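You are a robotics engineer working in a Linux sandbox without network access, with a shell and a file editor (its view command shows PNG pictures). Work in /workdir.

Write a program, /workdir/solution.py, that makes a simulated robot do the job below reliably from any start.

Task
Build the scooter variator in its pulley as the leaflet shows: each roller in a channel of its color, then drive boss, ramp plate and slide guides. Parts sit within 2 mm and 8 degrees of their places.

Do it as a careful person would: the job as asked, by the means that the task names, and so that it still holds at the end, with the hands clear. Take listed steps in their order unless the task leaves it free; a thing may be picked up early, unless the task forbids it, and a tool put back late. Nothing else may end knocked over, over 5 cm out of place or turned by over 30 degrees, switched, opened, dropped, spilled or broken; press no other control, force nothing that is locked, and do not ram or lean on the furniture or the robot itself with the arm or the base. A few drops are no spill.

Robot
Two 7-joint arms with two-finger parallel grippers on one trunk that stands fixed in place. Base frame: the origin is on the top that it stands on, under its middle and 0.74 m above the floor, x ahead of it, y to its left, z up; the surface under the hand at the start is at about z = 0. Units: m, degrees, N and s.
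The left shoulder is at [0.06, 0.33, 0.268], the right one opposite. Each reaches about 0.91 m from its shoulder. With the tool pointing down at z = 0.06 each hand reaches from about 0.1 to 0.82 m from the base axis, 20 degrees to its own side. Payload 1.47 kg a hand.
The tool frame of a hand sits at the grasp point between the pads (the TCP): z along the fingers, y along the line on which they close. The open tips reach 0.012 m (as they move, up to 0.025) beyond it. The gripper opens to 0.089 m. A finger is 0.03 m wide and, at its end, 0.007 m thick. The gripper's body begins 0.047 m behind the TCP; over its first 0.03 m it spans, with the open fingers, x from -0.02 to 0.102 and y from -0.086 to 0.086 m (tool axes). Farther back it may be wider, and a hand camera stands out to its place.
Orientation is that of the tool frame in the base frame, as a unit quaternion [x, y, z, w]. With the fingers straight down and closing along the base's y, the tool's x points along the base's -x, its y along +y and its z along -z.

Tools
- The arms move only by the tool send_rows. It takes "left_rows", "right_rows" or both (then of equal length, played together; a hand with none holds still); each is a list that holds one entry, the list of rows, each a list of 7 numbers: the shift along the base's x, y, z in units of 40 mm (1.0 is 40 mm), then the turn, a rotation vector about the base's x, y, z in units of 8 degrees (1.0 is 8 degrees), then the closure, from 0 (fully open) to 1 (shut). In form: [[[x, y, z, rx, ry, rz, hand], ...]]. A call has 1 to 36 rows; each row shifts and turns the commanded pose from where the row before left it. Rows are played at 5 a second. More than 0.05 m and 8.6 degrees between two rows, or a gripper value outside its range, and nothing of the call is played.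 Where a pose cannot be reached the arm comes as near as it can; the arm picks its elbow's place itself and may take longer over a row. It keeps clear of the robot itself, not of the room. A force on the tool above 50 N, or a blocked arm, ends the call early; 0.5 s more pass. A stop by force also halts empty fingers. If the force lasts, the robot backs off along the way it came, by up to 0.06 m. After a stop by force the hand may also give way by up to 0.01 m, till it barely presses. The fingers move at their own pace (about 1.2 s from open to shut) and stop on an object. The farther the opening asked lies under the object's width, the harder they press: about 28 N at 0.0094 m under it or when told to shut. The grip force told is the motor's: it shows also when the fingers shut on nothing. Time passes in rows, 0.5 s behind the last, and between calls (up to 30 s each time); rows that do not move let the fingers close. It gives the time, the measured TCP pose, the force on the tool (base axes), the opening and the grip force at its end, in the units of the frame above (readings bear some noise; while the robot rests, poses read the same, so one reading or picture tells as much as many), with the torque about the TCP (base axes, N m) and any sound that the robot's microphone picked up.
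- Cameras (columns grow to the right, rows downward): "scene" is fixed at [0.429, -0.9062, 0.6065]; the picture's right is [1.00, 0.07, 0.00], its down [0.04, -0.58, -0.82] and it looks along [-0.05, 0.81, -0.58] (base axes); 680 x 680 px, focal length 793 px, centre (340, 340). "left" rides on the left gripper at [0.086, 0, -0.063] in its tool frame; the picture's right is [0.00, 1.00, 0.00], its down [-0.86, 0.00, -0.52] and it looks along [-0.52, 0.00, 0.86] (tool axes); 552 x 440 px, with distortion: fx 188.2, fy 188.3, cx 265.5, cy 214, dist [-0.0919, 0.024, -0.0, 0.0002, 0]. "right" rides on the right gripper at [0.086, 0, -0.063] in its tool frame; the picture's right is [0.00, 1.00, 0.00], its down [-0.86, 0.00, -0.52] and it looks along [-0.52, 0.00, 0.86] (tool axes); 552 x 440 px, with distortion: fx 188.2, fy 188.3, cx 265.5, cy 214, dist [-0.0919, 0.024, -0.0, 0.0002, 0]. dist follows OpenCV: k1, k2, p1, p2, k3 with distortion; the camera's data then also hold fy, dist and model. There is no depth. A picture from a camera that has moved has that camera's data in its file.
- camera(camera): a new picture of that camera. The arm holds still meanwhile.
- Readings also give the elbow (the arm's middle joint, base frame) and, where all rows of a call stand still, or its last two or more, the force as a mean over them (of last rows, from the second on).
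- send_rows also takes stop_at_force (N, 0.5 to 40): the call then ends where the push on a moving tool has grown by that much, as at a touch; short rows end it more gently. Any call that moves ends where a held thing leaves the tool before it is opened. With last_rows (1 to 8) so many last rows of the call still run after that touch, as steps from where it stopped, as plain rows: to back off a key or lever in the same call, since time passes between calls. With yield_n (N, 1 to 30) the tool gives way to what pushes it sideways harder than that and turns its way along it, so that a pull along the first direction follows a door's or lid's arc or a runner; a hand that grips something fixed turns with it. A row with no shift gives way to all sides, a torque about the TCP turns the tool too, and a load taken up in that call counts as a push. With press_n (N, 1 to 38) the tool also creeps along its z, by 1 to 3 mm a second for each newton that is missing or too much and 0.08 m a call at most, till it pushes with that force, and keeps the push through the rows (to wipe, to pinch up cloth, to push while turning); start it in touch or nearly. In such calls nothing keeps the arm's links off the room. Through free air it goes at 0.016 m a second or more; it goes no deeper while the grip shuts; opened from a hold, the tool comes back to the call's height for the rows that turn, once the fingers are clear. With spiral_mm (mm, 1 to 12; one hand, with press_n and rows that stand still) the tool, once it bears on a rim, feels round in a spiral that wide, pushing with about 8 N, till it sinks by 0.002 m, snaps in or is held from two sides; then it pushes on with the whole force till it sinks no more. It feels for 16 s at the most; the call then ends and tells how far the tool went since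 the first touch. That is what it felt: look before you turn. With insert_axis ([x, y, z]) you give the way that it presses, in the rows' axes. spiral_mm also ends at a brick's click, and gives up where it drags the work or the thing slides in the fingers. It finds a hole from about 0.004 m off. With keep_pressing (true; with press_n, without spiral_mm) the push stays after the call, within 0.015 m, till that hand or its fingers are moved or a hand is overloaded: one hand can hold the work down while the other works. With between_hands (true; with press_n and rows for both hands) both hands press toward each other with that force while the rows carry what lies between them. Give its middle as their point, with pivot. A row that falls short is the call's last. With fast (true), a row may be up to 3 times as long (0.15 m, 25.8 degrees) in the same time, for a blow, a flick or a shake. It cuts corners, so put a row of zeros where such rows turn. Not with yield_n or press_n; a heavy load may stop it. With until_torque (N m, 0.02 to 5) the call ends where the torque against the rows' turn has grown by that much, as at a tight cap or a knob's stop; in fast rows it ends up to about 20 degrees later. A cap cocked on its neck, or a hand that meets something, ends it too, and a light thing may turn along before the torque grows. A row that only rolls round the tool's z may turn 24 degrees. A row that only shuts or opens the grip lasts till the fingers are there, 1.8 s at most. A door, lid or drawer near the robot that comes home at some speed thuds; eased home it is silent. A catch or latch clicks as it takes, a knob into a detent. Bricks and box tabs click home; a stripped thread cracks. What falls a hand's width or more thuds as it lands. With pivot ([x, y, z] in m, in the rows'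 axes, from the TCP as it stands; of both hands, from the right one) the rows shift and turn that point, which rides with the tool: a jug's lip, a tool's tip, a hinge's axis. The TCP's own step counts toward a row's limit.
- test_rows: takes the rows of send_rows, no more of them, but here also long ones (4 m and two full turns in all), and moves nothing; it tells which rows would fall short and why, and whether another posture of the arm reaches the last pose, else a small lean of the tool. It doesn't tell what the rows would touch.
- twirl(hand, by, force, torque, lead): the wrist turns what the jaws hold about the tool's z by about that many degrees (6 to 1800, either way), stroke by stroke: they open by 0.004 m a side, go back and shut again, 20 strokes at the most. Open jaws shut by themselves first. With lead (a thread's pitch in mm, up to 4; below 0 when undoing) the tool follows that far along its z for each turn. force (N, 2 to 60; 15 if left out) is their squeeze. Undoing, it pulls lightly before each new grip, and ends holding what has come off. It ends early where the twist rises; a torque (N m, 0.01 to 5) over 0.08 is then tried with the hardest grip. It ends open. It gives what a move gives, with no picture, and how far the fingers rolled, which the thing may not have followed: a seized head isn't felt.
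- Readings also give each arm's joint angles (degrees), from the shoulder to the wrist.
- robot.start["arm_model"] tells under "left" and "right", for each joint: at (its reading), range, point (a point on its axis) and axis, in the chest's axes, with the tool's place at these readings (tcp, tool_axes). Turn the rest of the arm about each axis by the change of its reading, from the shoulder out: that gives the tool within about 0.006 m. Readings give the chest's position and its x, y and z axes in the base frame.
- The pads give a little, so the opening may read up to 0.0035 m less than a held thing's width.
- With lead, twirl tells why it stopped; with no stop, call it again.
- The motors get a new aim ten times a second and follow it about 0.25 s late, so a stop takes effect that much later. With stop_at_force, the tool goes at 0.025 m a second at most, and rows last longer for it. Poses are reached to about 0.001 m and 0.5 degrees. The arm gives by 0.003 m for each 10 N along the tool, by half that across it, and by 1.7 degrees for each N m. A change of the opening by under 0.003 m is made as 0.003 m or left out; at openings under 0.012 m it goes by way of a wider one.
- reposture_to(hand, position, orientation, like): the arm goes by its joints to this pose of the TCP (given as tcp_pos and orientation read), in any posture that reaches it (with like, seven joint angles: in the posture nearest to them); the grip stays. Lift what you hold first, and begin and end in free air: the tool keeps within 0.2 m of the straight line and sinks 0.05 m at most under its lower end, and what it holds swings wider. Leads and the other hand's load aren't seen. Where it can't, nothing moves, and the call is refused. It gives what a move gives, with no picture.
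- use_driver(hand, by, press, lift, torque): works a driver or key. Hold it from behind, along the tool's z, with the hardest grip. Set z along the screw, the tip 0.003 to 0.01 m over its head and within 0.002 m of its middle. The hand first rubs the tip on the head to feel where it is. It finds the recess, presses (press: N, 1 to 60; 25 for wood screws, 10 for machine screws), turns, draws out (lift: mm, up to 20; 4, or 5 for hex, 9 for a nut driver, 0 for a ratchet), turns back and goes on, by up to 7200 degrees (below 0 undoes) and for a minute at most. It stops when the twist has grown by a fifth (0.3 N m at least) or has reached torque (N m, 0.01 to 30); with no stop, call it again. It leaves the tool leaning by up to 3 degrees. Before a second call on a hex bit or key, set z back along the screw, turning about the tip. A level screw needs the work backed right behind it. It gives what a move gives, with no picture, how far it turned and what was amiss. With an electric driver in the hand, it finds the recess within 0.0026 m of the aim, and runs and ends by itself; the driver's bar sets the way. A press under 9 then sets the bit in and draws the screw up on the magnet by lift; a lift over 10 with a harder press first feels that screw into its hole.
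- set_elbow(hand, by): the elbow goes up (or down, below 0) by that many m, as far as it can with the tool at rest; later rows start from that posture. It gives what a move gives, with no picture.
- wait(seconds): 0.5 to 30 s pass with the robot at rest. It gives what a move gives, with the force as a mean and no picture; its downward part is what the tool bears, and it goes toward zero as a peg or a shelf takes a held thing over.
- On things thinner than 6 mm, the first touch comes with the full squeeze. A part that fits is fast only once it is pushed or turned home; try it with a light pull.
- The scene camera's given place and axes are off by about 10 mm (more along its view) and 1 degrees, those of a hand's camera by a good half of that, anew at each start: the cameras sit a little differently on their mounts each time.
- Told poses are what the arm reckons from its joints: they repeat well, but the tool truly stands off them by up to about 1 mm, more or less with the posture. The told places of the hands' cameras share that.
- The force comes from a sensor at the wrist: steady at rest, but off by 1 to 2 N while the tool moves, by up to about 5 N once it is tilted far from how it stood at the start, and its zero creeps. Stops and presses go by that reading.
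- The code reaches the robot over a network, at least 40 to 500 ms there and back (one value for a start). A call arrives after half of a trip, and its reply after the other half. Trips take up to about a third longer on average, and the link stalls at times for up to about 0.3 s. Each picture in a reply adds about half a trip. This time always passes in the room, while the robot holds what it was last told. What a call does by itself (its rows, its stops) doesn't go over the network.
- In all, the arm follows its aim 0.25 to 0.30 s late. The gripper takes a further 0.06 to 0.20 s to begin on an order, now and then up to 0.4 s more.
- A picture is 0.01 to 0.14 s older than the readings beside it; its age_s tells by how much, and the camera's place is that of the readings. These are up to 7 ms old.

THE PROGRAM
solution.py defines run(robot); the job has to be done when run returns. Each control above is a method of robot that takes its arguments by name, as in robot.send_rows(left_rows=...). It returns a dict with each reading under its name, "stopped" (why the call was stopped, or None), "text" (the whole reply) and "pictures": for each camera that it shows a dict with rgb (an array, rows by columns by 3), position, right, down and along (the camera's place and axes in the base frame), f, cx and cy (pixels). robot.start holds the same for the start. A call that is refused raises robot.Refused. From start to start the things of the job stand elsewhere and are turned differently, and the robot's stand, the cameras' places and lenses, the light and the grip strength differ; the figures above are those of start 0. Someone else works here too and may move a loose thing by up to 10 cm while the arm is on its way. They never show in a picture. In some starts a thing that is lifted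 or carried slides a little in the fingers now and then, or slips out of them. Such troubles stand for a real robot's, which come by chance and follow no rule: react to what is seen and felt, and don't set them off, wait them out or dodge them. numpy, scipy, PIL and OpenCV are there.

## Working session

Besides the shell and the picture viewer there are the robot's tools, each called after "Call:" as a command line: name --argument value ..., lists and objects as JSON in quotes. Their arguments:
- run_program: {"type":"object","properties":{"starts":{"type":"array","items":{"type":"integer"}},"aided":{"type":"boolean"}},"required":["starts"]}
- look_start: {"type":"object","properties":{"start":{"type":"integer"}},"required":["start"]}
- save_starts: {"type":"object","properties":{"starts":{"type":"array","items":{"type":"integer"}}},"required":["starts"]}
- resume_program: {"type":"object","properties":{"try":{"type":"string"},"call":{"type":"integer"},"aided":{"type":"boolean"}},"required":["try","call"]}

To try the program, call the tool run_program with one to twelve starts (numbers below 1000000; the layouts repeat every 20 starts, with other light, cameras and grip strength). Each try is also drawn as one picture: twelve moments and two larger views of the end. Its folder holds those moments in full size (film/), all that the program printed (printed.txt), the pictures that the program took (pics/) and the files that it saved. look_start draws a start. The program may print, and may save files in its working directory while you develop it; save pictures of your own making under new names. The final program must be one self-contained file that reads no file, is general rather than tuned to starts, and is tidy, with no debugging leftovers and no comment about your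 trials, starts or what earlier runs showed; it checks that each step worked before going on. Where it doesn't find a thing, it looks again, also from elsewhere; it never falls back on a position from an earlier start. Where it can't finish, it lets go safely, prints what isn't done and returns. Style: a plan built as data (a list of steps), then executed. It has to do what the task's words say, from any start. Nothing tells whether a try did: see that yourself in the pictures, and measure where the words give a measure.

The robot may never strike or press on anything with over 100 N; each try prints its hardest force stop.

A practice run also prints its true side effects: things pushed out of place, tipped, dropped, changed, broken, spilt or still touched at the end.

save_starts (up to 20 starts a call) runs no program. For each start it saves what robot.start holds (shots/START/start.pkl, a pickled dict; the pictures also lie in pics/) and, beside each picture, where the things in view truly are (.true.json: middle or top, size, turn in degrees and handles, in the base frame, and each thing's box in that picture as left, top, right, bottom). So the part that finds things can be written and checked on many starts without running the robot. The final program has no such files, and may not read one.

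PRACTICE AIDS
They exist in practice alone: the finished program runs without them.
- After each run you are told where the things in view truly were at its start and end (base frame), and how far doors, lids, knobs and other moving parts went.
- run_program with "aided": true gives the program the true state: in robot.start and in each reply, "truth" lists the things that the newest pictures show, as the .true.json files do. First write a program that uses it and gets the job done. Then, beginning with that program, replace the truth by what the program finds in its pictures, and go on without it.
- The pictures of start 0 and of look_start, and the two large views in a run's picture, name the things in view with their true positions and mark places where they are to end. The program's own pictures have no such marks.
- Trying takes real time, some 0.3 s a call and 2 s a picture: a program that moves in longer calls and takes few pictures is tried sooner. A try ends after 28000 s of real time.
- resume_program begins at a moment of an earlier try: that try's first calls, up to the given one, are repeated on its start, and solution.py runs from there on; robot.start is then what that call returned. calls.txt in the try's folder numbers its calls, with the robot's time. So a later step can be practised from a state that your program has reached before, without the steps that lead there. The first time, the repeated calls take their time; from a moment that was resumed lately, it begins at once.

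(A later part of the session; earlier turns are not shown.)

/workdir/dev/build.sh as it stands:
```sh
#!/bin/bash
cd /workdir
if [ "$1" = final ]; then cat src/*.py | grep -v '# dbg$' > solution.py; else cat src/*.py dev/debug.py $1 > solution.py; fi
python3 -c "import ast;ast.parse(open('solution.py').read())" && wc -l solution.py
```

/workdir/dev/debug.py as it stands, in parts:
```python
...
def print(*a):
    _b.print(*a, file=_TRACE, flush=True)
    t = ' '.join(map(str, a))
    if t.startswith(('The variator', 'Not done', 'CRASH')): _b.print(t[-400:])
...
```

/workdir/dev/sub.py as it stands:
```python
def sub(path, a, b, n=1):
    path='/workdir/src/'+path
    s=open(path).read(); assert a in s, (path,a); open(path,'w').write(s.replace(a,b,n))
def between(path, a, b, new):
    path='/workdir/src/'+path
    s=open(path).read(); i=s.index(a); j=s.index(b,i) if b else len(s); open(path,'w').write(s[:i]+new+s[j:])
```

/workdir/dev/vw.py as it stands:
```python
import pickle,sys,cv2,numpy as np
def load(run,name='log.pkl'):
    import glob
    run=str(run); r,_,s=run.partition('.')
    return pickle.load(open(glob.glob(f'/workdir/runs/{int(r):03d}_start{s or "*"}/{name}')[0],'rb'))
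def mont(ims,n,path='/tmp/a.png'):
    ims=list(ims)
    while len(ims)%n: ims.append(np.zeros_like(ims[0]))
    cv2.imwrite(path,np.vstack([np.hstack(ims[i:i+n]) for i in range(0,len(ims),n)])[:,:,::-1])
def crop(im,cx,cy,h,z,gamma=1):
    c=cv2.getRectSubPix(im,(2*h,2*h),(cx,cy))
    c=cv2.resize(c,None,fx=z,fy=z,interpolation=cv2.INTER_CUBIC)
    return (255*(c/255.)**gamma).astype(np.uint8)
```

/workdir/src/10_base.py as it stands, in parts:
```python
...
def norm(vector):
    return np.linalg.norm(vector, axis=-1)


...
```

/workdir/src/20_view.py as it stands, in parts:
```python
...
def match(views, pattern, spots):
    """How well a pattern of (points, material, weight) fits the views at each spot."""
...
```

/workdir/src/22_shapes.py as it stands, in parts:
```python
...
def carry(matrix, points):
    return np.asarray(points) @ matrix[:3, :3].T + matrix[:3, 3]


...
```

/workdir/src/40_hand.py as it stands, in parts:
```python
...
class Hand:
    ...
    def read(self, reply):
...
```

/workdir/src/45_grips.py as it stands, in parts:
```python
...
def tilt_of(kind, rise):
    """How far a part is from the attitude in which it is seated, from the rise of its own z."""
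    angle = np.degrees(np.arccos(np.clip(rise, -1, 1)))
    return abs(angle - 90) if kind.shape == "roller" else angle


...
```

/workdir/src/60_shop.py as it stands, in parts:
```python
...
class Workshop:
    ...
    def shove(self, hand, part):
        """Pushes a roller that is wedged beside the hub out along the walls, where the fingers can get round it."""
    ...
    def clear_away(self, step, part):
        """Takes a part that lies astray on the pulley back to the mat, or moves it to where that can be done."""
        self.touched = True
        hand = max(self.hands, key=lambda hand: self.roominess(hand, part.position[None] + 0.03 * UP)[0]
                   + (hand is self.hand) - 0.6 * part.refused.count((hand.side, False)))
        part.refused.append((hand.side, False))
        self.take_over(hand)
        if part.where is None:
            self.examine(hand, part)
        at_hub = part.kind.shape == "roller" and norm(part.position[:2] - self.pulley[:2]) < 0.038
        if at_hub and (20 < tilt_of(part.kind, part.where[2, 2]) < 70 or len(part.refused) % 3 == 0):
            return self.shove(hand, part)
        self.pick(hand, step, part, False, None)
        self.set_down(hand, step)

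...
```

```bash
cd /workdir; cat src/45_grips.py src/50_checks.py src/32_parts.py
```

```text
# ---------------------------------------------------------------- holding a part

@dataclass(frozen=True)
class Pinch:
    """A place where the pads can hold a part, in the part's frame."""
    width: float
    face: np.ndarray            # points midway between the two faces that the pads press on
    depth: float                # how far the finger tips go beyond the middle of these
    line: tuple = None          # along which the fingers close; None is any line across the part's z
    collar: tuple = ()          # (radius, z) of rings that stand out beside the pads
    headings: tuple = tuple(range(0, 360, 30))      # from which it is taken if it stands and has no line
    cost: float = 0.0
    give: float = 0.0015        # by how much the opening may read less than the width


def on_axis(low, high):
    return lattice([0], [0], np.linspace(low, high, 6)) * MM


# The first pinch of each shape is the one with which it is seated; those askew get it out of a tight spot.
ASKEW = (-68, -45, -22, 22, 45, 68)
PINCHES = {
    "roller": [Pinch(0.015, ring(0.0085, 0, 24), 0.0, (0, 0, 1)),
               Pinch(0.020, on_axis(-6, 6), 0.003),
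               Pinch(0.018, on_axis(-6, 6) - [0, 0.0075, 0], 0.003, cost=4),
               *(Pinch(0.024, on_axis(-4, 4), 0.003, turn("y", askew) @ UP, cost=2) for askew in ASKEW)],
    "boss": [Pinch(0.020, on_axis(38, 47), 0.0065, collar=((0.016, 0.034),)),
             Pinch(0.026, on_axis(4, 24), 0.004, collar=((0.016, 0.034),)),
             Pinch(0.032, on_axis(32.5, 34), 0.006)],
    "plate": [Pinch(0.032, on_axis(12, 17), 0.004, collar=((0.021, 0.009), (0.028, 0.009)),
                    headings=tuple(lattice([0, 120, 240], [0, -25, 25]).sum(1)), give=0.0035)],
    "guide": [Pinch(0.017, lattice([-5, 0, 5], [0], [7, 10, 13]) * MM, 0.0035, (0, 1, 0)),
              Pinch(0.015, lattice([0], [-6, 0, 6], [7, 10, 13]) * MM, 0.0035, (1, 0, 0)),
              Pinch(0.015, lattice([-3, 1, 5], [-3.5, 3.5], [7.5]) * MM, 0.002, (0, 0, 1)),
              *(Pinch(0.022, on_axis(6, 12), 0.003, polar(1, askew), cost=2) for askew in ASKEW)],
}
LEANS = (-22, -12, 0, 12, 24, 36, 50)


@dataclass
class Load:
    kind: Kind
    where: np.ndarray   # the part's frame in the tool frame

    @property
    def points(self):
        return carry(self.where, corners(self.kind.solids))

    def balls(self):
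        return np.column_stack([self.points[::3], np.full(len(self.points[::3]), 0.001)])

    def pose_for(self, where):
        return pose_of(where @ np.linalg.inv(self.where))


@dataclass
class Grasp:
    pose: np.ndarray
    pinch: Pinch
    opening: float

    def took(self, opening, squarely):
        """Whether fingers that stopped at this opening hold the part."""
        least, most = (-self.pinch.give, 0.0007) if squarely else (-0.011, 0.011)
        return opening > 0.007 and least < opening - self.pinch.width < most


def load_of(kind, tool, where):
    """What a tool holds that has closed on a part. The pads centre it and square it up."""
    held = np.linalg.inv(tool) @ where
    if kind.shape == "roller" and abs(held[1, 2]) > 0.9:
        held[:3, :3], held[1, 3] = DOWN @ LYING, 0.0
    elif where[2, 2] > 0.998 and abs(tool[2, 2]) > 0.999 and kind.shape != "roller":
        yaw = bearing(where[:3, 0]) - pose_of(tool)[3]
        held[:3, :3], held[1, 3] = DOWN @ turn("z", 90 * round(yaw / 90) if kind is GUIDE else yaw), 0.0
    return Load(kind, held)


def tilt_of(kind, rise):
    """How far a part is from the attitude in which it is seated, from the rise of its own z."""
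    angle = np.degrees(np.arccos(np.clip(rise, -1, 1)))
    return abs(angle - 90) if kind.shape == "roller" else angle


def pinch_poses(kind, pinch, where, direct, astray):
    """The poses that put the pads on a pinch, and how well each holds it.

    The direct ones hold the part so that it can go straight into the pulley."""
    if pinch.line is None:
        upright = abs(where[2, 2]) > 0.96
        yaws = bearing(where[:3, 0 if upright else 2]) + np.array(pinch.headings if upright else (0, 180))
    else:
        line = where[:3, :3] @ pinch.line
        yaws = bearing(line) + np.array([90, -90] if abs(line[2]) < 0.45 else [])
    if not direct:
        choices = LEANS, span(0.01, 0.005), np.arange(-0.009, 0.003, 0.001) if astray else span(0.005, 0.0025)
    elif kind.shape == "roller":
        choices = LEANS[:-1], span(0.008, 0.004), [0, -0.002, -0.004]
    else:
        choices = [0], [0], [0]
    yaw, lean, aside, deeper = lattice(yaws, *choices).T
    reach, poses = finger_reach(pinch.width), np.column_stack([np.zeros((len(yaw), 3)), yaw, lean])
    axes = tool_axes(poses)
    offsets = np.column_stack([aside, 0 * aside, pinch.depth + deeper - reach])
    poses[:, :3] = carry(where, pinch.face.mean(0)) + np.einsum("nij,nj->ni", axes, offsets)

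    def in_tool(points):
        return np.moveaxis((carry(where, points) - poses[:, None, :3]) @ axes, -1, 0)

    x, _, z = in_tool(pinch.face)
    cover = ((abs(x) < FINGER_HALF_WIDTH - 0.0015) & (z < reach - 0.0018)).mean(1)
    for radius, height in pinch.collar:
        x, y, z = in_tool(ring(radius, height, 36))
        cover[((abs(x) < FINGER_HALF_WIDTH + 0.001) & (z < reach + 0.001) & (abs(y) > pinch.width / 2)).any(1)] = 0
    return poses[cover > 0.15], (2 * np.sqrt(cover) - 40 * abs(aside) - pinch.cost)[cover > 0.15]


# ---------------------------------------------------------------- the seats

@dataclass(frozen=True)
class Seat:
    origin: tuple       # where the part's frame comes, for a seat at angle 0 in the pulley's frame
    turns: tuple        # its axes there, all alike by its symmetry
    entry: float        # the height above that from which it can touch the pulley
    force: float        # with which it is felt into place
    leeway: float       # how far above its place it may be let go


SEATS = {
    "roller": Seat((0.038, 0, 0.045), tuple(turn("z", flip) @ turn("y", lean) @ LYING
                                            for flip in (0, 180) for lean in (0, 12, -12)), 0.008, 4, 0.0015),
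    "boss": Seat((0, 0, 0.016), tuple(turn("z", range(0, 360, 30))), 0.033, 12, 0.018),
    "plate": Seat((0, 0, 0.0455), tuple(turn("z", FINS)), 0.017, 6, 0.0025),
    "guide": Seat((GUIDE_RADIUS, 0, 0.0487), (np.eye(3),), 0.014, 5, 0.0025),
}


# ---------------------------------------------------------------- checking the work
# seat is a frame on the pulley's axis, at the mat's height, with x towards the part's place.

PLATE_TOP, GUIDE_TOP = 0.054, 0.0637
SEATED_RADIUS = {"roller": 0.030, "guide": GUIDE_RADIUS}
# For a part on the pulley: the height at which it shows, its least width, and how far out it is looked for.
LUMPS = {"roller": (0.041, 0.0135, 0.062), "plate": (0.056, 0.04, 0.1), "guide": (0.060, 0.0125, 0.056)}


def share(view, material, points):
    """How much of these points, as far as they are seen, shows the material."""
    values = view.shows(material, points)
    return np.nansum(values) / max(np.isfinite(values).sum(), 1)


def covered(view, spot):
    return share(view, "gold", carry(pulley_frame(spot), ring(0.036, PLATE_TOP, 36))) > 0.6


def roller_sits(view, seat, kind):
    """Whether a roller lies at the foot of this channel, and between its walls."""
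    angle, across = lattice(np.radians([-48, -25, 0, 25]), [-0.005, 0, 0.005]).T
    top = carry(seat, np.column_stack([0.030 + 0.01 * np.sin(angle), across, 0.036 + 0.01 * np.cos(angle)]))
    walls = carry(seat, lattice([0.026, 0.030, 0.034], [-0.0105, 0.0105], [0.040]))
    shares = [share(view, kind.material, points) for points in (top[:3], top[3:], walls)]
    if not (shares[0] < 0.2 or (shares[0] > 0.8 and shares[1] > 0.7 and shares[2] < 0.15)): print("    roller?", np.round(shares, 2))  # dbg
    return shares[0] > 0.3 and shares[1] > 0.58 and shares[2] < 0.3


def boss_sits(view, seat):
    """Whether the boss's bright end, with its dark hole, shows over the bore."""
    hole, end = (np.median(view.sample(view.colours[..., 1], carry(seat, ring(radius, 0.066, 16))))
                 for radius in (0.003, 0.0078))
    if 0.7 < end / (2 * hole + 0.35) < 1.5: print("    boss?", hole, end)  # dbg
    return end > 2 * hole + 0.35


def plate_sits(view, spot):
    """Whether the plate's three notches lie round the fins."""
    plate, agreeing = fit_plate(view, pulley_frame(spot) @ frame(SEATS["plate"].turns[0], SEATS["plate"].origin))
    offsets = np.array(list(notch_offsets(spot, plate).values()))
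    print("    plate sits", agreeing, (offsets * 1000).round(2).tolist())  # dbg
    return agreeing >= 35 and abs(offsets).max() < 0.002


def notch_taken(view, seat):
    """Whether something hides the plate on both sides of this notch."""
    return share(view, "gold", carry(seat, lattice(GUIDE_RADIUS + span(0.004, 0.002), [-0.007, 0.007], [PLATE_TOP]))) < 0.4


def guide_misses(view, seat):
    """How far a guide's top edges show from their places, where the plate is behind them."""
    rows = [((GUIDE_RADIUS + x, side * 0.0085, GUIDE_TOP), (0, -side, 0), (1, 0, 0))
            for side in (-1, 1) for x in (-0.005, -0.0035, -0.002)]
    edges = Edges.repeated(rows, [0])
    eye = carry(np.linalg.inv(seat), view.position)
    shows, pixels, _ = edges.find(view, seat, 5)
    found = carry(np.linalg.inv(seat), view.at_height(pixels, seat[2, 3] + GUIDE_TOP))
    misses = np.where(shows, ((found - edges.points) * edges.outward).sum(1), 0.01)
    return np.median(misses[((eye - edges.points) * edges.outward).sum(1) > 0].reshape(-1, 3), axis=1)


def lumps(view, kind, spot):
    """The parts of this kind that show on the pulley, in their seats or not."""
    z, width, radius = LUMPS[kind.shape]
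    mask, cell = view.looks[kind.material] * view.clear, 0.0005
    ticks = span(radius, cell)
    cells = carry(pulley_frame(spot), lattice(ticks, ticks, [z])).reshape(len(ticks), -1, 3)
    plan = np.uint8((view.sample(mask, cells) > 0.5) & (norm(cells[..., :2] - spot[:2]) < radius))
    plan = cv2.morphologyEx(plan, cv2.MORPH_CLOSE, np.ones((9, 9) if kind is GUIDE else (1, 1)))
    cv2.drawContours(plan, cv2.findContours(plan, cv2.RETR_EXTERNAL, cv2.CHAIN_APPROX_NONE)[0], -1, 1, -1)
    disc = cv2.getStructuringElement(cv2.MORPH_ELLIPSE, (int(width / cell) | 1,) * 2)
    count, labels = cv2.connectedComponents(cv2.morphologyEx(plan, cv2.MORPH_OPEN, disc))
    for k in range(1, count):
        centre = cells[labels == k].mean(0)
        if kind is PLATE or 0.018 < norm(centre[:2] - spot[:2]) < radius - 0.005:
            yield Part(kind, centre, 0.0, frame(origin=centre - 0.009 * UP) if kind is PLATE else None, astray=True)


# ---------------------------------------------------------------- finding the parts

@dataclass(frozen=True)
class Kind:
    name: str
    shape: str
    material: str
    size: tuple         # least and greatest square root of the area that it covers in a picture
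    middle: float       # the height at which it shows where it waits
    radius: float
    top: float

    @property
    def solids(self):
        return SHAPES[self.shape]

    def paint(self, view):
        """The image in which it stands out best."""
        if self is YELLOW:
            return (view.looks["yellow"] + view.looks["gold"]) / 2
        return view.tints if self.shape in ("boss", "guide") else view.looks[self.material]


RED = Kind("red roller", "roller", "red", (0.009, 0.029), 0.020, 0.0115, 0.030)
YELLOW = Kind("yellow roller", "roller", "yellow", (0.011, 0.028), 0.020, 0.0115, 0.030)
BOSS = Kind("drive boss", "boss", "steel", (0.018, 0.048), 0.033, 0.016, 0.050)
PLATE = Kind("ramp plate", "plate", "gold", (0.045, 0.115), 0.009, 0.053, 0.019)
GUIDE = Kind("slide guide", "guide", "dark", (0.011, 0.031), 0.007, 0.011, 0.015)
KINDS = (PLATE, BOSS, RED, YELLOW, GUIDE)
DOUBTFUL = 1.5

LYING, REST_Z, REST_BARS_Z = turn("x", -90), 0.010, 0.014
# How each shape can come to rest, the usual way first: (axes, headings that look different).
ATTITUDES = {
    "roller": [(LYING, range(0, 180, 20)), (np.eye(3), [0]), (turn("x", -45), range(0, 360, 20))],
    "boss": [(np.eye(3), [0]), (turn("x", -84.7), range(0, 360, 20)), (turn("x", 180), [0])],
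    "plate": [(np.eye(3), range(0, 120, 10))],
    "guide": [(turn(axis, angle), range(0, 360, 20))
              for axis, angle in (("x", 0), ("x", 180), ("x", 90), ("x", -90), ("y", 90), ("y", -90))],
}


@dataclass(eq=False)
class Part:
    kind: Kind
    position: np.ndarray
    doubt: float                # grows with the camera's distance and with an odd look
    where: np.ndarray = None    # its frame, once it has been examined
    astray: bool = False        # it lies on the pulley, out of its seat
    clutter: list = field(default_factory=list)
    refused: list = field(default_factory=list)     # the (hand, direct) ways that have failed on it
    tried: list = field(default_factory=list)       # and the headings from which they did

    @property
    def post(self):
        return (*self.position[:2], self.kind.radius, self.kind.top)


def filled(mask):
    """The mask, with each of its patches filled out to a convex one."""
    outlines = cv2.findContours(mask, cv2.RETR_EXTERNAL, cv2.CHAIN_APPROX_SIMPLE)[0]
    result = mask.copy()
    for outline in outlines:
        cv2.fillConvexPoly(result, cv2.convexHull(outline), 1)
    return result


def blobs(view, kind):
    """The patches in a view that have the colour and size of this kind of part.

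    But for the rollers on their rest, a patch is doubtful unless it stands alone on the mat."""
    looks, square = view.looks, np.ones((3, 3))
    things = cv2.morphologyEx(np.uint8((looks["mat"] < 0.5) | ~view.clear), cv2.MORPH_CLOSE, square)
    _, thing_at, thing_stats, _ = cv2.connectedComponentsWithStats(things)
    mask, red = (cv2.morphologyEx(np.uint8((looks[name] > least) & view.clear), cv2.MORPH_CLOSE, square)
                 for name, least in ((kind.material, 0.5), ("red", 0.2)))
    if kind.shape == "roller":      # a red roller's brass core belongs to it
        mask = filled(red) if kind is RED else filled(mask) & ~filled(red)
    _, labels, stats, middles = cv2.connectedComponentsWithStats(mask)
    for k in np.flatnonzero(stats[1:, cv2.CC_STAT_AREA] >= 12) + 1:
        left, top, width, height, area = stats[k]
        ray, right, down = view.rays(middles[k] + [[0, 0], [1, 0], [0, 1]])
        position = view.at_height(middles[k], kind.middle)
        distance = norm(position - view.position)
        size = distance * np.sqrt(area * norm(np.cross(right - ray, down - ray)))
        if ray[2] > -0.4 or not kind.size[0] < size < kind.size[1] or (kind is BOSS and looks["grey"][labels == k].mean() < 0.1):
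            continue
        around = position * [1, 1, 0] + ring(kind.radius + 0.016, 0.0, 16)
        own, mat = (np.nan_to_num(view.sample(looks[name], around)).mean()
                    for name in ("gold" if kind is YELLOW else kind.material, "mat"))
        whole = min(left, top, view.size[0] - left - width) > 0
        alone = whole and area > 0.6 * thing_stats[thing_at[labels == k].max(), cv2.CC_STAT_AREA]
        if kind.shape == "roller" and own < 0.35:
            yield Part(kind, position, distance + 0.3 * (not whole))
        elif own < 0.4 and mat > 0.4:
            yield Part(kind, position, distance + (1 - mat) + DOUBTFUL * (not alone))


def gone(view, part):
    """Whether the view shows that the part is no longer where it was."""
    offset = part.position - view.position
    if norm(offset) > part.doubt + 0.3:
        return False
    if part.kind.shape == "roller" and norm(offset[:2]) < 0.7 * abs(offset[2]):
        return (view.shows(part.kind.material, part.position + np.vstack([ring(r, 0, 8) for r in (0.005, 0.009)])) < 0.3).all()
    return (view.shows("mat", part.position + ring(0.55 * part.kind.radius, 0, 6)) > 0.8).all()


def crossing(views, points):
    """The point nearest to the lines of sight through these points, and how far they miss it."""
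    ways = [(point - view.position) / norm(point - view.position) for view, point in zip(views, points)]
    across = [np.eye(3) - np.outer(way, way) for way in ways]
    point = np.linalg.solve(sum(across), sum(a @ view.position for a, view in zip(across, views)))
    return point, max(norm(a @ (point - view.position)) for a, view in zip(across, views))


def misfit_of(views, kind, where):
    compared = [Window(view, kind.paint(view), kind.solids, where, 7).compare(where, 1.3) for view in views]
    rest, whole = (sum((result[k] ** 2 + 1e-4).sum() + 1e-9 for result in compared) for k in (1, 2))
    return rest / whole


def refit(views, kind, where, tilting=False):
    freedoms = [shift([1, 0, 0]), shift([0, 1, 0]), shift(UP, 0.003)]
    turns = [np.eye(3)[k] for k in range(3)] if tilting else [UP]
    if kind.shape in ("roller", "boss"):
        turns = list(where[:3, :2].T) if tilting else turns[:int(abs(where[2, 2]) < 0.99)]
    return fit_shape(views, kind.paint, kind.solids, where, freedoms + [spin(axis) for axis in turns])


def rested(kind, where):
    """The frame, moved down or up onto the mat or the rollers' rest if it is near one of them."""
    lowest = carry(where, corners(kind.solids))[:, 2].min()
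    gap = min((lowest - z for z in ((0.0, REST_Z) if kind.shape == "roller" else (0.0,))), key=abs)
    return frame(origin=-gap * UP) @ where if gap < 0.004 else where


def identify(views, kind, centre):
    """The frame in which the part's shape fits the views best; the first looks down on it."""
    points, pixel = corners(kind.solids), views[0].project(centre)
    guesses = []
    for rank, (axes, headings) in enumerate(ATTITUDES[kind.shape]):
        turned = points @ axes.T
        middle, lowest = (turned.min(0) + turned.max(0)) / 2, turned[:, 2].min()
        resting = middle[2] - lowest
        for z, heading in lattice([resting] + [centre[2]] * int(centre[2] > resting + 0.004), headings):
            where = frame(turn("z", heading), views[0].at_height(pixel, z)) @ frame(axes, -middle)
            guesses.append((misfit_of(views, kind, where), rank, where))
    guesses.sort(key=lambda guess: guess[0])
    usual = [guess for guess in guesses if guess[1] == 0][:3]
    fits = [(refit(views, kind, where), rank) for _, rank, where in usual + [g for g in guesses[:8] if g[1]]]
    print("    hypotheses", [(rank, round(float(fit.misfit), 3)) for fit, rank in fits])  # dbg
    level = min(fits, key=lambda pair: pair[0].misfit * (1.15 if pair[1] else 1))[0]
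    tilted = refit(views, kind, level.where, tilting=True)
    tilt = np.degrees(np.arccos(np.clip(tilted.where[2, :3] @ level.where[2, :3], -1, 1)))
    print("    tilted", round(tilt, 1), round(float(tilted.misfit), 3))  # dbg
    return tilted if tilt > 7 and tilted.misfit < 0.8 * level.misfit else level


def clutter_round(views, kind, where):
    """Low posts for whatever lies or stands right next to a part."""
    points = carry(where, corners(kind.solids))
    cells = lattice(span(0.04, 0.004), span(0.04, 0.004), [0.008]) + points.mean(0) * [1, 1, 0]
    outline = cv2.convexHull(np.float32(views[0].project(points)))
    beside = [cv2.pointPolygonTest(outline, tuple(pixel), True) < -4 for pixel in views[0].project(cells)]
    taken = np.all([view.sample(view.looks["mat"], cells) < 0.3 for view in views], 0)
    return [(x, y, 0.002, 0.012) for x, y, _ in cells[taken & beside]]
```

```bash
cd /workdir; ls runs | tail -12; cat runs/037*/trace.txt | cut -c1-200 | tail -150
```

```text
030_start10
030_start5
030_start7
030_start8
030_start9
031_start0
032_start0
033_start0
034_start5
035_start9
036_start5
037_start5
    pulley [ 0.12 -0.06  0.02 -0.1 ] 127.0
    roller? [1.   0.86 0.5 ]
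    astray yellow roller [17.2 25.5 41. ]
    [pic 1 review]
    pulley [-0.2  -0.04 -0.01  0.22] 128.0
    roller? [1.   0.86 0.5 ]
    astray yellow roller [17.1 25.7 41. ]
yellow roller at 60 degrees
    [state at call 141, cpu 1]
    [pic 2 examine]
    [pic 3 examine]
    hypotheses [(0, 0.565), (0, 0.604), (0, 0.544), (2, 0.32), (2, 0.332), (2, 0.452), (2, 0.317), (2, 0.453), (2, 0.447), (2, 0.446), (2, 0.481)]
    tilted 13.1 0.316
    examined [ 333.5 -189.    42.1] 0.2 [ 333.6 -189.7   39.8] 148.2 up [ 0.   -0.71  0.71] 0.317
    shoved [ 1.7 -0.2  2.4] [ 2.2 -3.   4.3]
    [pic 4 free_hand]
    [pic 5 review]
    pulley [-0.78  0.54 -1.03 -0.18] 122.0
    astray yellow roller [20.3 31.4 41. ]
    [pic 6 review]
    pulley [-0.06  0.15  0.05 -0.09] 124.0
    astray yellow roller [20.  31.2 41. ]
yellow roller at 60 degrees
    [state at call 166, cpu 4]
    [pic 7 examine]
    [pic 8 examine]
    hypotheses [(0, 0.526), (0, 0.548), (0, 0.567), (2, 0.389), (2, 0.372), (1, 0.481), (2, 0.464), (2, 0.463), (2, 0.466), (2, 0.46), (2, 0.467)]
    tilted 13.2 0.363
    examined [ 327.5 -184.2   41.9] 0.1 [ 327.7 -184.9   40.6] 162.3 up [ 0.   -0.71  0.71] 0.372
    shoved [ 1.6 -0.6  3.2] [ 2.8 -3.3  4.5]
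    [pic 9 free_hand]
    [pic 10 review]
    pulley [-0.18 -0.16 -0.09 -0.25] 124.0
    astray yellow roller [20.1 31.9 41. ]
    [pic 11 review]
    pulley [-0.08 -0.1   0.02  0.4 ] 123.0
    astray yellow roller [20.  31.8 41. ]
yellow roller at 60 degrees
    [state at call 190, cpu 8]
    [pic 12 examine]
    [pic 13 examine]
    hypotheses [(0, 0.531), (0, 0.536), (0, 0.53), (2, 0.362), (2, 0.36), (2, 0.435), (2, 0.373), (2, 0.429), (2, 0.442), (2, 0.438), (2, 0.447)]
    tilted 8.9 0.369
    examined [ 327.6 -184.1   39. ] 0.3 [ 327.2 -184.7   40.6] 162.6 up [ 0.   -0.71  0.71] 0.36
    shoved [1.6 0.  3.2] [ 2.8 -2.7  4.5]
    [pic 14 free_hand]
    [pic 15 review]
    pulley [ 0.04 -0.09 -0.08 -0.23] 121.0
    astray yellow roller [20.5 33.1 41. ]
    [pic 16 review]
    pulley [-0.02  0.25  0.02 -0.05] 122.0
    astray yellow roller [20.4 33.2 41. ]
yellow roller at 180 degrees
    [state at call 214, cpu 11]
    [pic 17 calibrate]
    [pic 18 calibrate]
    [pic 19 calibrate]
    [pic 20 calibrate]
    [pic 21 calibrate]
  calibrated left [ 0.3571 -0.2091 81.8014 -0.    ] [ 0.0004 -0.0003  0.0017  0.2646 -0.6342 -0.0414] 99.2 5
    [pic 22 examine]
    [pic 23 examine]
    hypotheses [(0, 0.512), (0, 0.509), (0, 0.554), (2, 0.278), (2, 0.276), (2, 0.356), (2, 0.287), (2, 0.357), (2, 0.347), (2, 0.374), (2, 0.37)]
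    tilted 8.5 0.265
    examined [ 328.1 -183.8   39.7] 1.1 [ 327.5 -184.6   42. ] 148.4 up [ 0.   -0.71  0.71] 0.276
    stray grasp [24.9 30.6 71.6] [-122.    0.] 0.018 0.032 98
    gripped 0.0201 [ 0.8 -0.5 -1.1] [1.5 0.1 2.4]
    set down [  0.226   0.027   0.035 150.     42.   ] [ 0.3  0.1 -0.1]
    [pic 24 review]
    pulley [-0.32 -0.24  0.07 -0.17] 131.0
yellow roller at 180 degrees
    [state at call 265, cpu 17]
    choices [(4.2, [0.24, 0.02], 'left', True), (4.0, [0.18, -0.02], 'left', True), (4.0, [0.26, -0.09], 'left', True)]
    [pic 25 examine]
    [pic 26 examine]
    hypotheses [(0, 0.049), (0, 0.049), (0, 0.048), (1, 0.169), (2, 0.227), (2, 0.227), (2, 0.244), (2, 0.24)]
    tilted 8.7 0.025
    examined [240.9  18.5  10.8] 0.1 [240.   19.2   7.9] 60.5 up [ 0.   -0.99  0.15] 0.025
    choices [(1.0, [0.24, 0.02], 'left', False), (0.3, [0.24, 0.02], 'right', False)]
    [pic 27 pick]
    again [-0.1 -0.1  0.5] 0.033 grasp [151.   0.] 0.02 0.034
    gripped 0.0201 [ 0.2 -0.3 -0.4] [0.4 0.2 0.5]
    set down [  0.179   0.052   0.032 120.      6.   ] [ 0.1 -0.5  1.5]
yellow roller at 180 degrees
    [state at call 289, cpu 21]
    choices [(4.3, [0.18, 0.05], 'left', True), (4.0, [0.18, -0.02], 'left', True), (4.0, [0.26, -0.09], 'left', True)]
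    [pic 28 examine]
    [pic 29 examine]
    hypotheses [(0, 0.051), (0, 0.053), (0, 0.051), (1, 0.162), (1, 0.161), (2, 0.233), (2, 0.242)]
    tilted 8.4 0.025
    examined [181.1  47.1  11.6] 0.2 [180.2  48.    8. ] 30.3 up [ 0.   -0.99  0.15] 0.025
    choices [(1.0, [0.18, 0.05], 'left', False), (0.3, [0.18, 0.05], 'right', False)]
    [pic 30 pick]
    again [0.1 0.1 0.6] 0.028 grasp [120.   0.] 0.02 0.034
    gripped 0.0201 [-0.1 -0.9  0.2] [0.6 0.4 0.6]
    set down [  0.209   0.111   0.033 120.      6.   ] [ 0.5 -0.5  1.1]
yellow roller at 300 degrees
    [state at call 312, cpu 25]
    choices [(4.4, [0.21, 0.11], 'left', True), (4.2, [0.18, -0.02], 'left', True), (4.1, [0.26, -0.09], 'left', True)]
    [pic 31 examine]
    [pic 32 examine]
    hypotheses [(0, 0.033), (0, 0.032), (0, 0.034), (1, 0.194), (2, 0.225), (2, 0.242), (2, 0.225), (2, 0.243)]
    tilted 1.2 0.032
    examined [210.3 107.3  10.6] 0.1 [210.8 107.5   9.9] 30.4 up [ 0. -1.  0.] 0.032
    choices [(4.5, [0.21, 0.11], 'left', True), (3.7, [0.21, 0.11], 'right', True), (1.0, [0.21, 0.11], 'left', False)]
    [pic 33 pick]
    again [-0.2 -0.  -0.6] 0.039 grasp [210.   0.] 0.015 0.029
    gripped 0.0151 [-0.3  0.6  0.5] [0.6 0.2 0.2]
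    [pic 34 seat_straight] held [ 0.6 -0.4 -0.1] tilt 89
    pulley [-0.18  0.21 -0.03  0.12] 55.0
    stopped 2.0 [0.8 0.4 0.1]
    down [0.6 0.4 0.3 0.3 0.1] [0.8 0.2 0.5]
    [pic 35 review]
    pulley [ 1.21  0.01 -2.18 -0.05] 130.0
yellow roller at 60 degrees
    [state at call 346, cpu 29]
    choices [(4.1, [0.18, -0.02], 'left', True), (3.9, [0.26, -0.09], 'left', True), (3.5, [0.18, -0.02], 'right', True)]
    [pic 36 examine]
    [pic 37 examine]
    hypotheses [(0, 0.043), (0, 0.043), (0, 0.044), (2, 0.221), (1, 0.236), (2, 0.22), (2, 0.242), (2, 0.24)]
    tilted 1.1 0.043
    examined [177.6 -16.5  21.4] 0.1 [177.4 -16.5  20.7] 137.8 up [ 0. -1.  0.] 0.043
    choices [(4.5, [0.18, -0.02], 'left', True), (3.7, [0.18, -0.02], 'right', True), (0.9, [0.18, -0.02], 'left', False)]
    [pic 38 pick]
    again [-0.1 -0.2  0.6] 0.062 grasp [-222.    0.] 0.015 0.029
    gripped 0.0151 [ 0.1  0.1 -0.4] [1.1 0.5 0.6]
    [pic 39 seat_straight] held [-1.1  0.  -0. ] tilt 90
    pulley [-0.3   0.06  0.05 -0.07] 107.0
    down [-0.1 -0.2 -0.7 -0.3 -0.2] [0.7 0.3 0.2]
    [pic 40 review]
    pulley [-0.18  0.25 -0.6  -0.09] 123.0
yellow roller at 180 degrees
    [state at call 376, cpu 35]
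    choices [(3.9, [0.26, -0.09], 'left', True), (3.2, [0.26, -0.09], 'right', True), (0.3, [0.26, -0.09], 'left', False)]
    [pic 41 examine]
    [pic 42 examine]
    hypotheses [(0, 0.049), (0, 0.047), (0, 0.049), (2, 0.135), (2, 0.137), (2, 0.147), (2, 0.145), (1, 0.201)]
    tilted 5.3 0.032
    examined [255.2 -85.8  19.2] 0.2 [255.1 -85.7  20.6] 138.8 up [ 0. -1.  0.] 0.047
    choices [(4.4, [0.26, -0.09], 'left', True), (3.7, [0.26, -0.09], 'right', True), (0.9, [0.26, -0.09], 'left', False)]
    [pic 43 pick]
    again [-0.   0.  -0.2] 0.028 grasp [-221.    0.] 0.015 0.029
    gripped 0.0148 [-0.4  0.5 -0.1] [0.9 0.4 0.4]
    [pic 44 seat_straight] held [-0.4  0.5  0.1] tilt 90
    pulley [ 0.53  0.64 -0.01 -0.  ] 56.0
    down [ 0.2  0.8  0.3  0.  -0. ] [0.7 0.3 0.4]
    [pic 45 review]
    pulley [-0.91 -0.88 -2.4   0.08] 120.0
Not done: drive boss, ramp plate, slide guide at 30 degrees, slide guide at 150 degrees, slide guide at 270 degrees
[calls 406]
```

```bash
cd /workdir; cat dev/debug.py dev/res.sh dev/x_drop.py dev/ev.py; cat /tmp/x.py
```

```text
# ======== development hooks ========
import pickle, traceback, inspect, base64, time as _time
np.set_printoptions(suppress=True, linewidth=200)
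_LOG, _SHOP, _STATES, _CALLS, _LAST = [], [], {}, [0], {}
import builtins as _b
_TRACE = open('trace.txt', 'w')
def print(*a):
    _b.print(*a, file=_TRACE, flush=True)
    t = ' '.join(map(str, a))
    if t.startswith(('The variator', 'Not done', 'CRASH')): _b.print(t[-400:])
class _Robot:
    def __init__(s, r): s._r = r; s.start = r.start; s.Refused = r.Refused
    def __getattr__(s, n):
        f = getattr(s._r, n)
        def g(**k):
            _CALLS[0] += 1; d = f(**k); _LAST['reply'] = d
            if d.get('stopped') and 'as much as was asked' not in d['stopped']: print('    [call %d STOP] %s' % (_CALLS[0], d['stopped'][:200]))
            if 'sound' in d['text'].lower() or 'click' in d['text'].lower(): print('    [sound]', [l for l in d['text'].split('\n') if 'sound' in l.lower() or 'click' in l.lower()])
            return d
        return g
_read = Hand.read
_ELB = []
def _logged_read(self, reply):
    try: _read(self, reply)
    finally:
        e = np.array(reply[self.side + '_elbow']); m = self.elbow(self.pose)
        _ELB.append((_CALLS[0], self.side, self.pose.copy(), e, m, np.array(reply[self.side + '_joint angles'])))
Hand.read = _logged_read
_look = Hand.look
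def _logged_look(self):
    v = _look(self); reply = _LAST['reply']
    tags = [f.function for f in inspect.stack()[1:3]]
    _LOG.append(dict(tag=tags[tags[0] == 'look_at'], side=self.side, pic=v.picture, tool=self.tool, w=self.opening, mount=self.mount.copy(),
                     load=None if self.load is None else (self.load.kind.name, self.load.where.copy()), truth=reply.get('truth'),
                     pulley=None if _SHOP[0].pulley is None else _SHOP[0].pulley.copy(), call=_CALLS[0], done=len(_SHOP[0].done)))
    note = ''
    T = reply.get('truth')
    if T and self.load is not None:
        pts = corners(self.load.kind.solids); mid = carry(self.tool @ self.load.where, (pts.min(0) + pts.max(0)) / 2)
        c = [t for t in T if t['name'] == self.load.kind.name]
        if c:
            t = min(c, key=lambda t: norm(t['centre'] - mid)); e = (t['centre'] - mid) @ self.tool[:3, :3] * 1000
            note += ' held %s tilt %s%s' % (e.round(1), t.get('tilt'), ' SLID' if norm(e) > 2.2 else '')
    if T and _LOG[-1]['tag'] in ('review',):
        P = [t for t in T if t['name'] == 'variator pulley']
        for t in T:
            if P and t['name'] in ('slide guide', 'ramp plate') and t['centre'][2] > 0.04:
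                d = np.subtract(t['centre'], P[0]['centre'])
                note += ' %s r%.1f z%.0f tilt%d yaw%d;' % (t['name'][-5:], norm(d[:2]) * 1e3, t['centre'][2] * 1e3, t['tilt'], wrap(t['yaw'] - P[0]['yaw'] - 30 * (t['name'] == 'slide guide'), 120))
    print('    [pic %d %s]' % (len(_LOG) - 1, _LOG[-1]['tag']) + note)
    return v
Hand.look = _logged_look
_init = Workshop.__init__
def _shop_init(self, robot):
    _SHOP.append(self); _init(self, robot)
Workshop.__init__ = _shop_init
def _reaches(self, poses):
    rows = self.rows(np.array(poses))
    t = self.robot.test_rows(**{f"{self.side}_rows": [rows]})["text"]
    ok = "every row is in reach" in t.lower()
    if not ok: print('    [unreach]', self.side, np.round(poses[-1], 3), len(rows), t[:200])
    return ok
Hand.reaches = _reaches
_attempt = Workshop.attempt
def _saving_attempt(s, step):
    if s.hand is not None:
        _STATES[_CALLS[0]] = dict(pulley=s.pulley.copy(), done=[PLAN.index(d) for d in s.done], room=dict(s.room.__dict__), bare=np.packbits(s.bare),
            parts=[(KINDS.index(p.kind), p.position, p.doubt, p.where, p.astray) for p in s.parts], hand=s.hands.index(s.hand),
            hands=[(h.mount, h.calibrated, h.closure) for h in s.hands])
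    print('    [state at call %d, cpu %.0f]' % (_CALLS[0], _time.process_time()))
    return _attempt(s, step)
Workshop.attempt = _saving_attempt
def _restore(s, blob):
    d = pickle.loads(base64.b64decode(blob))
    s.pulley = d['pulley']; s.done = {PLAN[i] for i in d['done']}; s.room = Room(np.zeros(3)); s.room.__dict__.update(d['room'])
    s.bare = np.unpackbits(d['bare'])[:s.bare.size].reshape(s.bare.shape) > 0
    s.parts = [Part(KINDS[k], *rest) for k, *rest in d['parts']]; s.hand = s.hands[d['hand']]
    for h, (m, c, cl) in zip(s.hands, d['hands']): h.mount, h.calibrated, h.closure = m, c, cl
_run = run
def run(robot):
    try:
        _run(_Robot(robot))
    except Exception:
        print('CRASH', traceback.format_exc())
    finally:
        print('[calls %d]' % _CALLS[0])
        pickle.dump(_ELB, open('elbow.pkl', 'wb')); pickle.dump(_LOG, open('log.pkl', 'wb')); pickle.dump(_STATES, open('states.pkl', 'wb'))
#!/bin/bash
# res.sh RUN.START CALL [extra.py]
cd /workdir
python3 - "$@" <<'P' > /tmp/res.py
import sys,pickle,glob,base64
sys.path.insert(0,'/workdir/dev')
from vw import load
call=int(sys.argv[2])
d=load(sys.argv[1],'states.pkl')[call]
print('_BLOB=%r'%base64.b64encode(pickle.dumps(d)))
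print('def _look_round(s):\n    _CALLS[0]=%d\n    _restore(s,_BLOB)\n    s.touched=True; s.settle(PLAN[0])\nWorkshop.look_round=_look_round'%call)
if len(sys.argv)>3: print(open(sys.argv[3]).read())
P
dev/build.sh /tmp/res.py
_seat = Workshop.seat
_DROPPED = set()
def _dropping_seat(s, hand, step):
    rng = np.random.default_rng(int(abs(s.pulley[0]) * 1e6) + PLAN.index(step))
    if step in _DROPPED or rng.random() > _ODDS.get(step.kind.shape, 0):
        _DROPPED.add(step)
        return _seat(s, hand, step)
    _DROPPED.add(step)
    poses, merit = s.endings(hand, step, hand.load, hand.pose)
    order = [i for i in np.argsort(-merit) if np.isfinite(merit[i])]
    off = s.sector(step)[:3, :3] @ [rng.uniform(-0.012, 0.012), rng.uniform(-0.016, 0.016), 0]
    off = np.r_[off, rng.uniform(-25, 25), 0]
    s.travel(hand, [[hand.aloft(poses[i] + off)] for i in order])
    print('    TEST DROP?', step, (off[:2] * 1000).round())
    hand.load = None
    hand.set_opening(hand.opening + 0.01)
    raise Dropped('test drop')
Workshop.seat = _dropping_seat
_ODDS = dict(roller=0.5, guide=0.5)
"""ev.py RUN [verbose]: events of each start of a run"""
import os,sys,glob,re
for run in sys.argv[1].split(','):
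  for d in sorted(glob.glob(f'/workdir/runs/{int(run):03d}_*'),key=lambda s:int(s.split('start')[-1])):
    print('==',d.split('/')[-1]); last=''
    for l in open(d+'/trace.txt' if os.path.exists(d+'/trace.txt') else d+'/printed.txt'):
        l=l.rstrip()
        if '[state at' in l: last=re.search(r'call (\d+)',l).group(1)
        if (not l.startswith(' ') and (':' in l or 'built' in l or '[calls' in l)) or any(k in l for k in ('STOP','astray','SLID','?','CRASH','Error','set down','slide True')):
            print(' ',last,l.strip()[:170])
PLAN_ALL=PLAN
_ex=execute
def execute(shop, plan):
    global TRIES_PER_STEP
    TRIES_PER_STEP=6
    _ex(shop,[s for s in plan if s.kind in _K])
_K=(RED,YELLOW)
```

```bash
cd /workdir; python3 - <<'E'
import glob,re
for d in sorted(glob.glob('runs/0[23]*/trace.txt')):
    L=open(d).read().split('\n')
    for i,l in enumerate(L):
        m=re.match(r'\s+tilted ([\d.]+) ([\d.]+)',l)
        if m and float(m.group(1))>6.5:
            h=re.findall(r'\((\d), ([\d.]+)\)',L[i-1])
            if not h: continue
            best=min(float(b) for a,b in h)
            if float(m.group(2))<0.85*best:
                k=next(x for x in L[i::-1] if x and not x.startswith(' '))
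                print(d.split('/')[1],k[:14],best,l.strip(),L[i+1].strip()[:140])
E
```

```text
024_start0 yellow roller  0.122 tilted 14.8 0.073 examined [479.8 -69.   10.1] 0.1 [481.  -70.8   5.4] 28.4 up [ 0.   -0.97 -0.26] 0.073
029_start12 yellow roller  0.15 tilted 11.5 0.087 examined [329.9 399.2  21.9] 0.5 [329.7 400.   21.2] 134.3 up [-0.   -0.98 -0.2 ] 0.087
029_start12 yellow roller  0.059 tilted 7.1 0.033 examined [362.5 202.6  10.4] 0.1 [361.5 203.1   7.5] 59.9 up [-0.   -0.99  0.12] 0.033
029_start14 yellow roller  0.05 tilted 7.3 0.036 examined [312.7 362.4  19.1] 0.3 [312.3 362.5  20.5] 88.4 up [ 0.   -0.99  0.13] 0.036
029_start14 slide guide at 0.11 tilted 8.2 0.093 examined [ 200.5 -214.9    7.2] 0.1 [ 200.  -214.9   -1.3] -41.0 up [0. 0. 1.] 0.11
029_start14 slide guide at 0.105 tilted 10.1 0.087 examined [178.5 -98.4   6.7] 0.3 [178.  -97.5  -1.2] -30.1 up [0. 0. 1.] 0.105
030_start10 yellow roller  0.054 tilted 8.7 0.029 examined [189.1  50.3  11.9] 0.0 [187.6  50.6   8. ] 87.0 up [ 0.   -0.99  0.15] 0.029
030_start10 yellow roller  0.051 tilted 8.8 0.023 examined [180.8 -12.   10.9] 0.1 [180.  -10.8   7.5] 29.9 up [-0.   -0.99  0.15] 0.023
030_start10 yellow roller  0.054 tilted 7.8 0.027 examined [182.6  49.   11. ] 0.1 [181.7  50.    7.5] 30.2 up [ 0.   -0.99  0.14] 0.027
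030_start5 yellow roller  0.054 tilted 8.2 0.035 examined [177.6 -16.9  21.1] 0.6 [176.9 -16.7  20.7] 138.4 up [ 0.   -0.99  0.14] 0.035
030_start5 yellow roller  0.053 tilted 9.4 0.028 examined [210.   50.5  10.5] 0.0 [209.4  51.5   7.7] 30.3 up [ 0.   -0.99  0.16] 0.028
037_start5 yellow roller  0.048 tilted 8.7 0.025 examined [240.9  18.5  10.8] 0.1 [240.   19.2   7.9] 60.5 up [ 0.   -0.99  0.15] 0.025
037_start5 yellow roller  0.051 tilted 8.4 0.025 examined [181.1  47.1  11.6] 0.2 [180.2  48.    8. ] 30.3 up [ 0.   -0.99  0.15] 0.025
```

```bash
cd /workdir; python3 - <<'E'
exec(open('dev/sub.py').read())
sub('32_parts.py',"""    return tilted if tilt > 7 and tilted.misfit < 0.8 * level.misfit else level
""","""    sunk = carry(tilted.where, points)[:, 2].min() < -0.002
    return tilted if tilt > 7 and not sunk and tilted.misfit < 0.8 * level.misfit - 0.02 else level
""")
sub('60_shop.py',"""        at_hub = part.kind.shape == "roller" and norm(part.position[:2] - self.pulley[:2]) < 0.038
        if at_hub and (20 < tilt_of(part.kind, part.where[2, 2]) < 70 or len(part.refused) % 3 == 0):
            return self.shove(hand, part)
""","""        radius = norm(part.position[:2] - self.pulley[:2])
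        wedged = radius < 0.034 and 20 < tilt_of(part.kind, part.where[2, 2]) < 70
        if part.kind.shape == "roller" and (wedged or (radius < 0.038 and len(part.refused) % 3 == 0)):
            return self.shove(hand, part)
""")
E
dev/build.sh
```

```text
1976 solution.py
```

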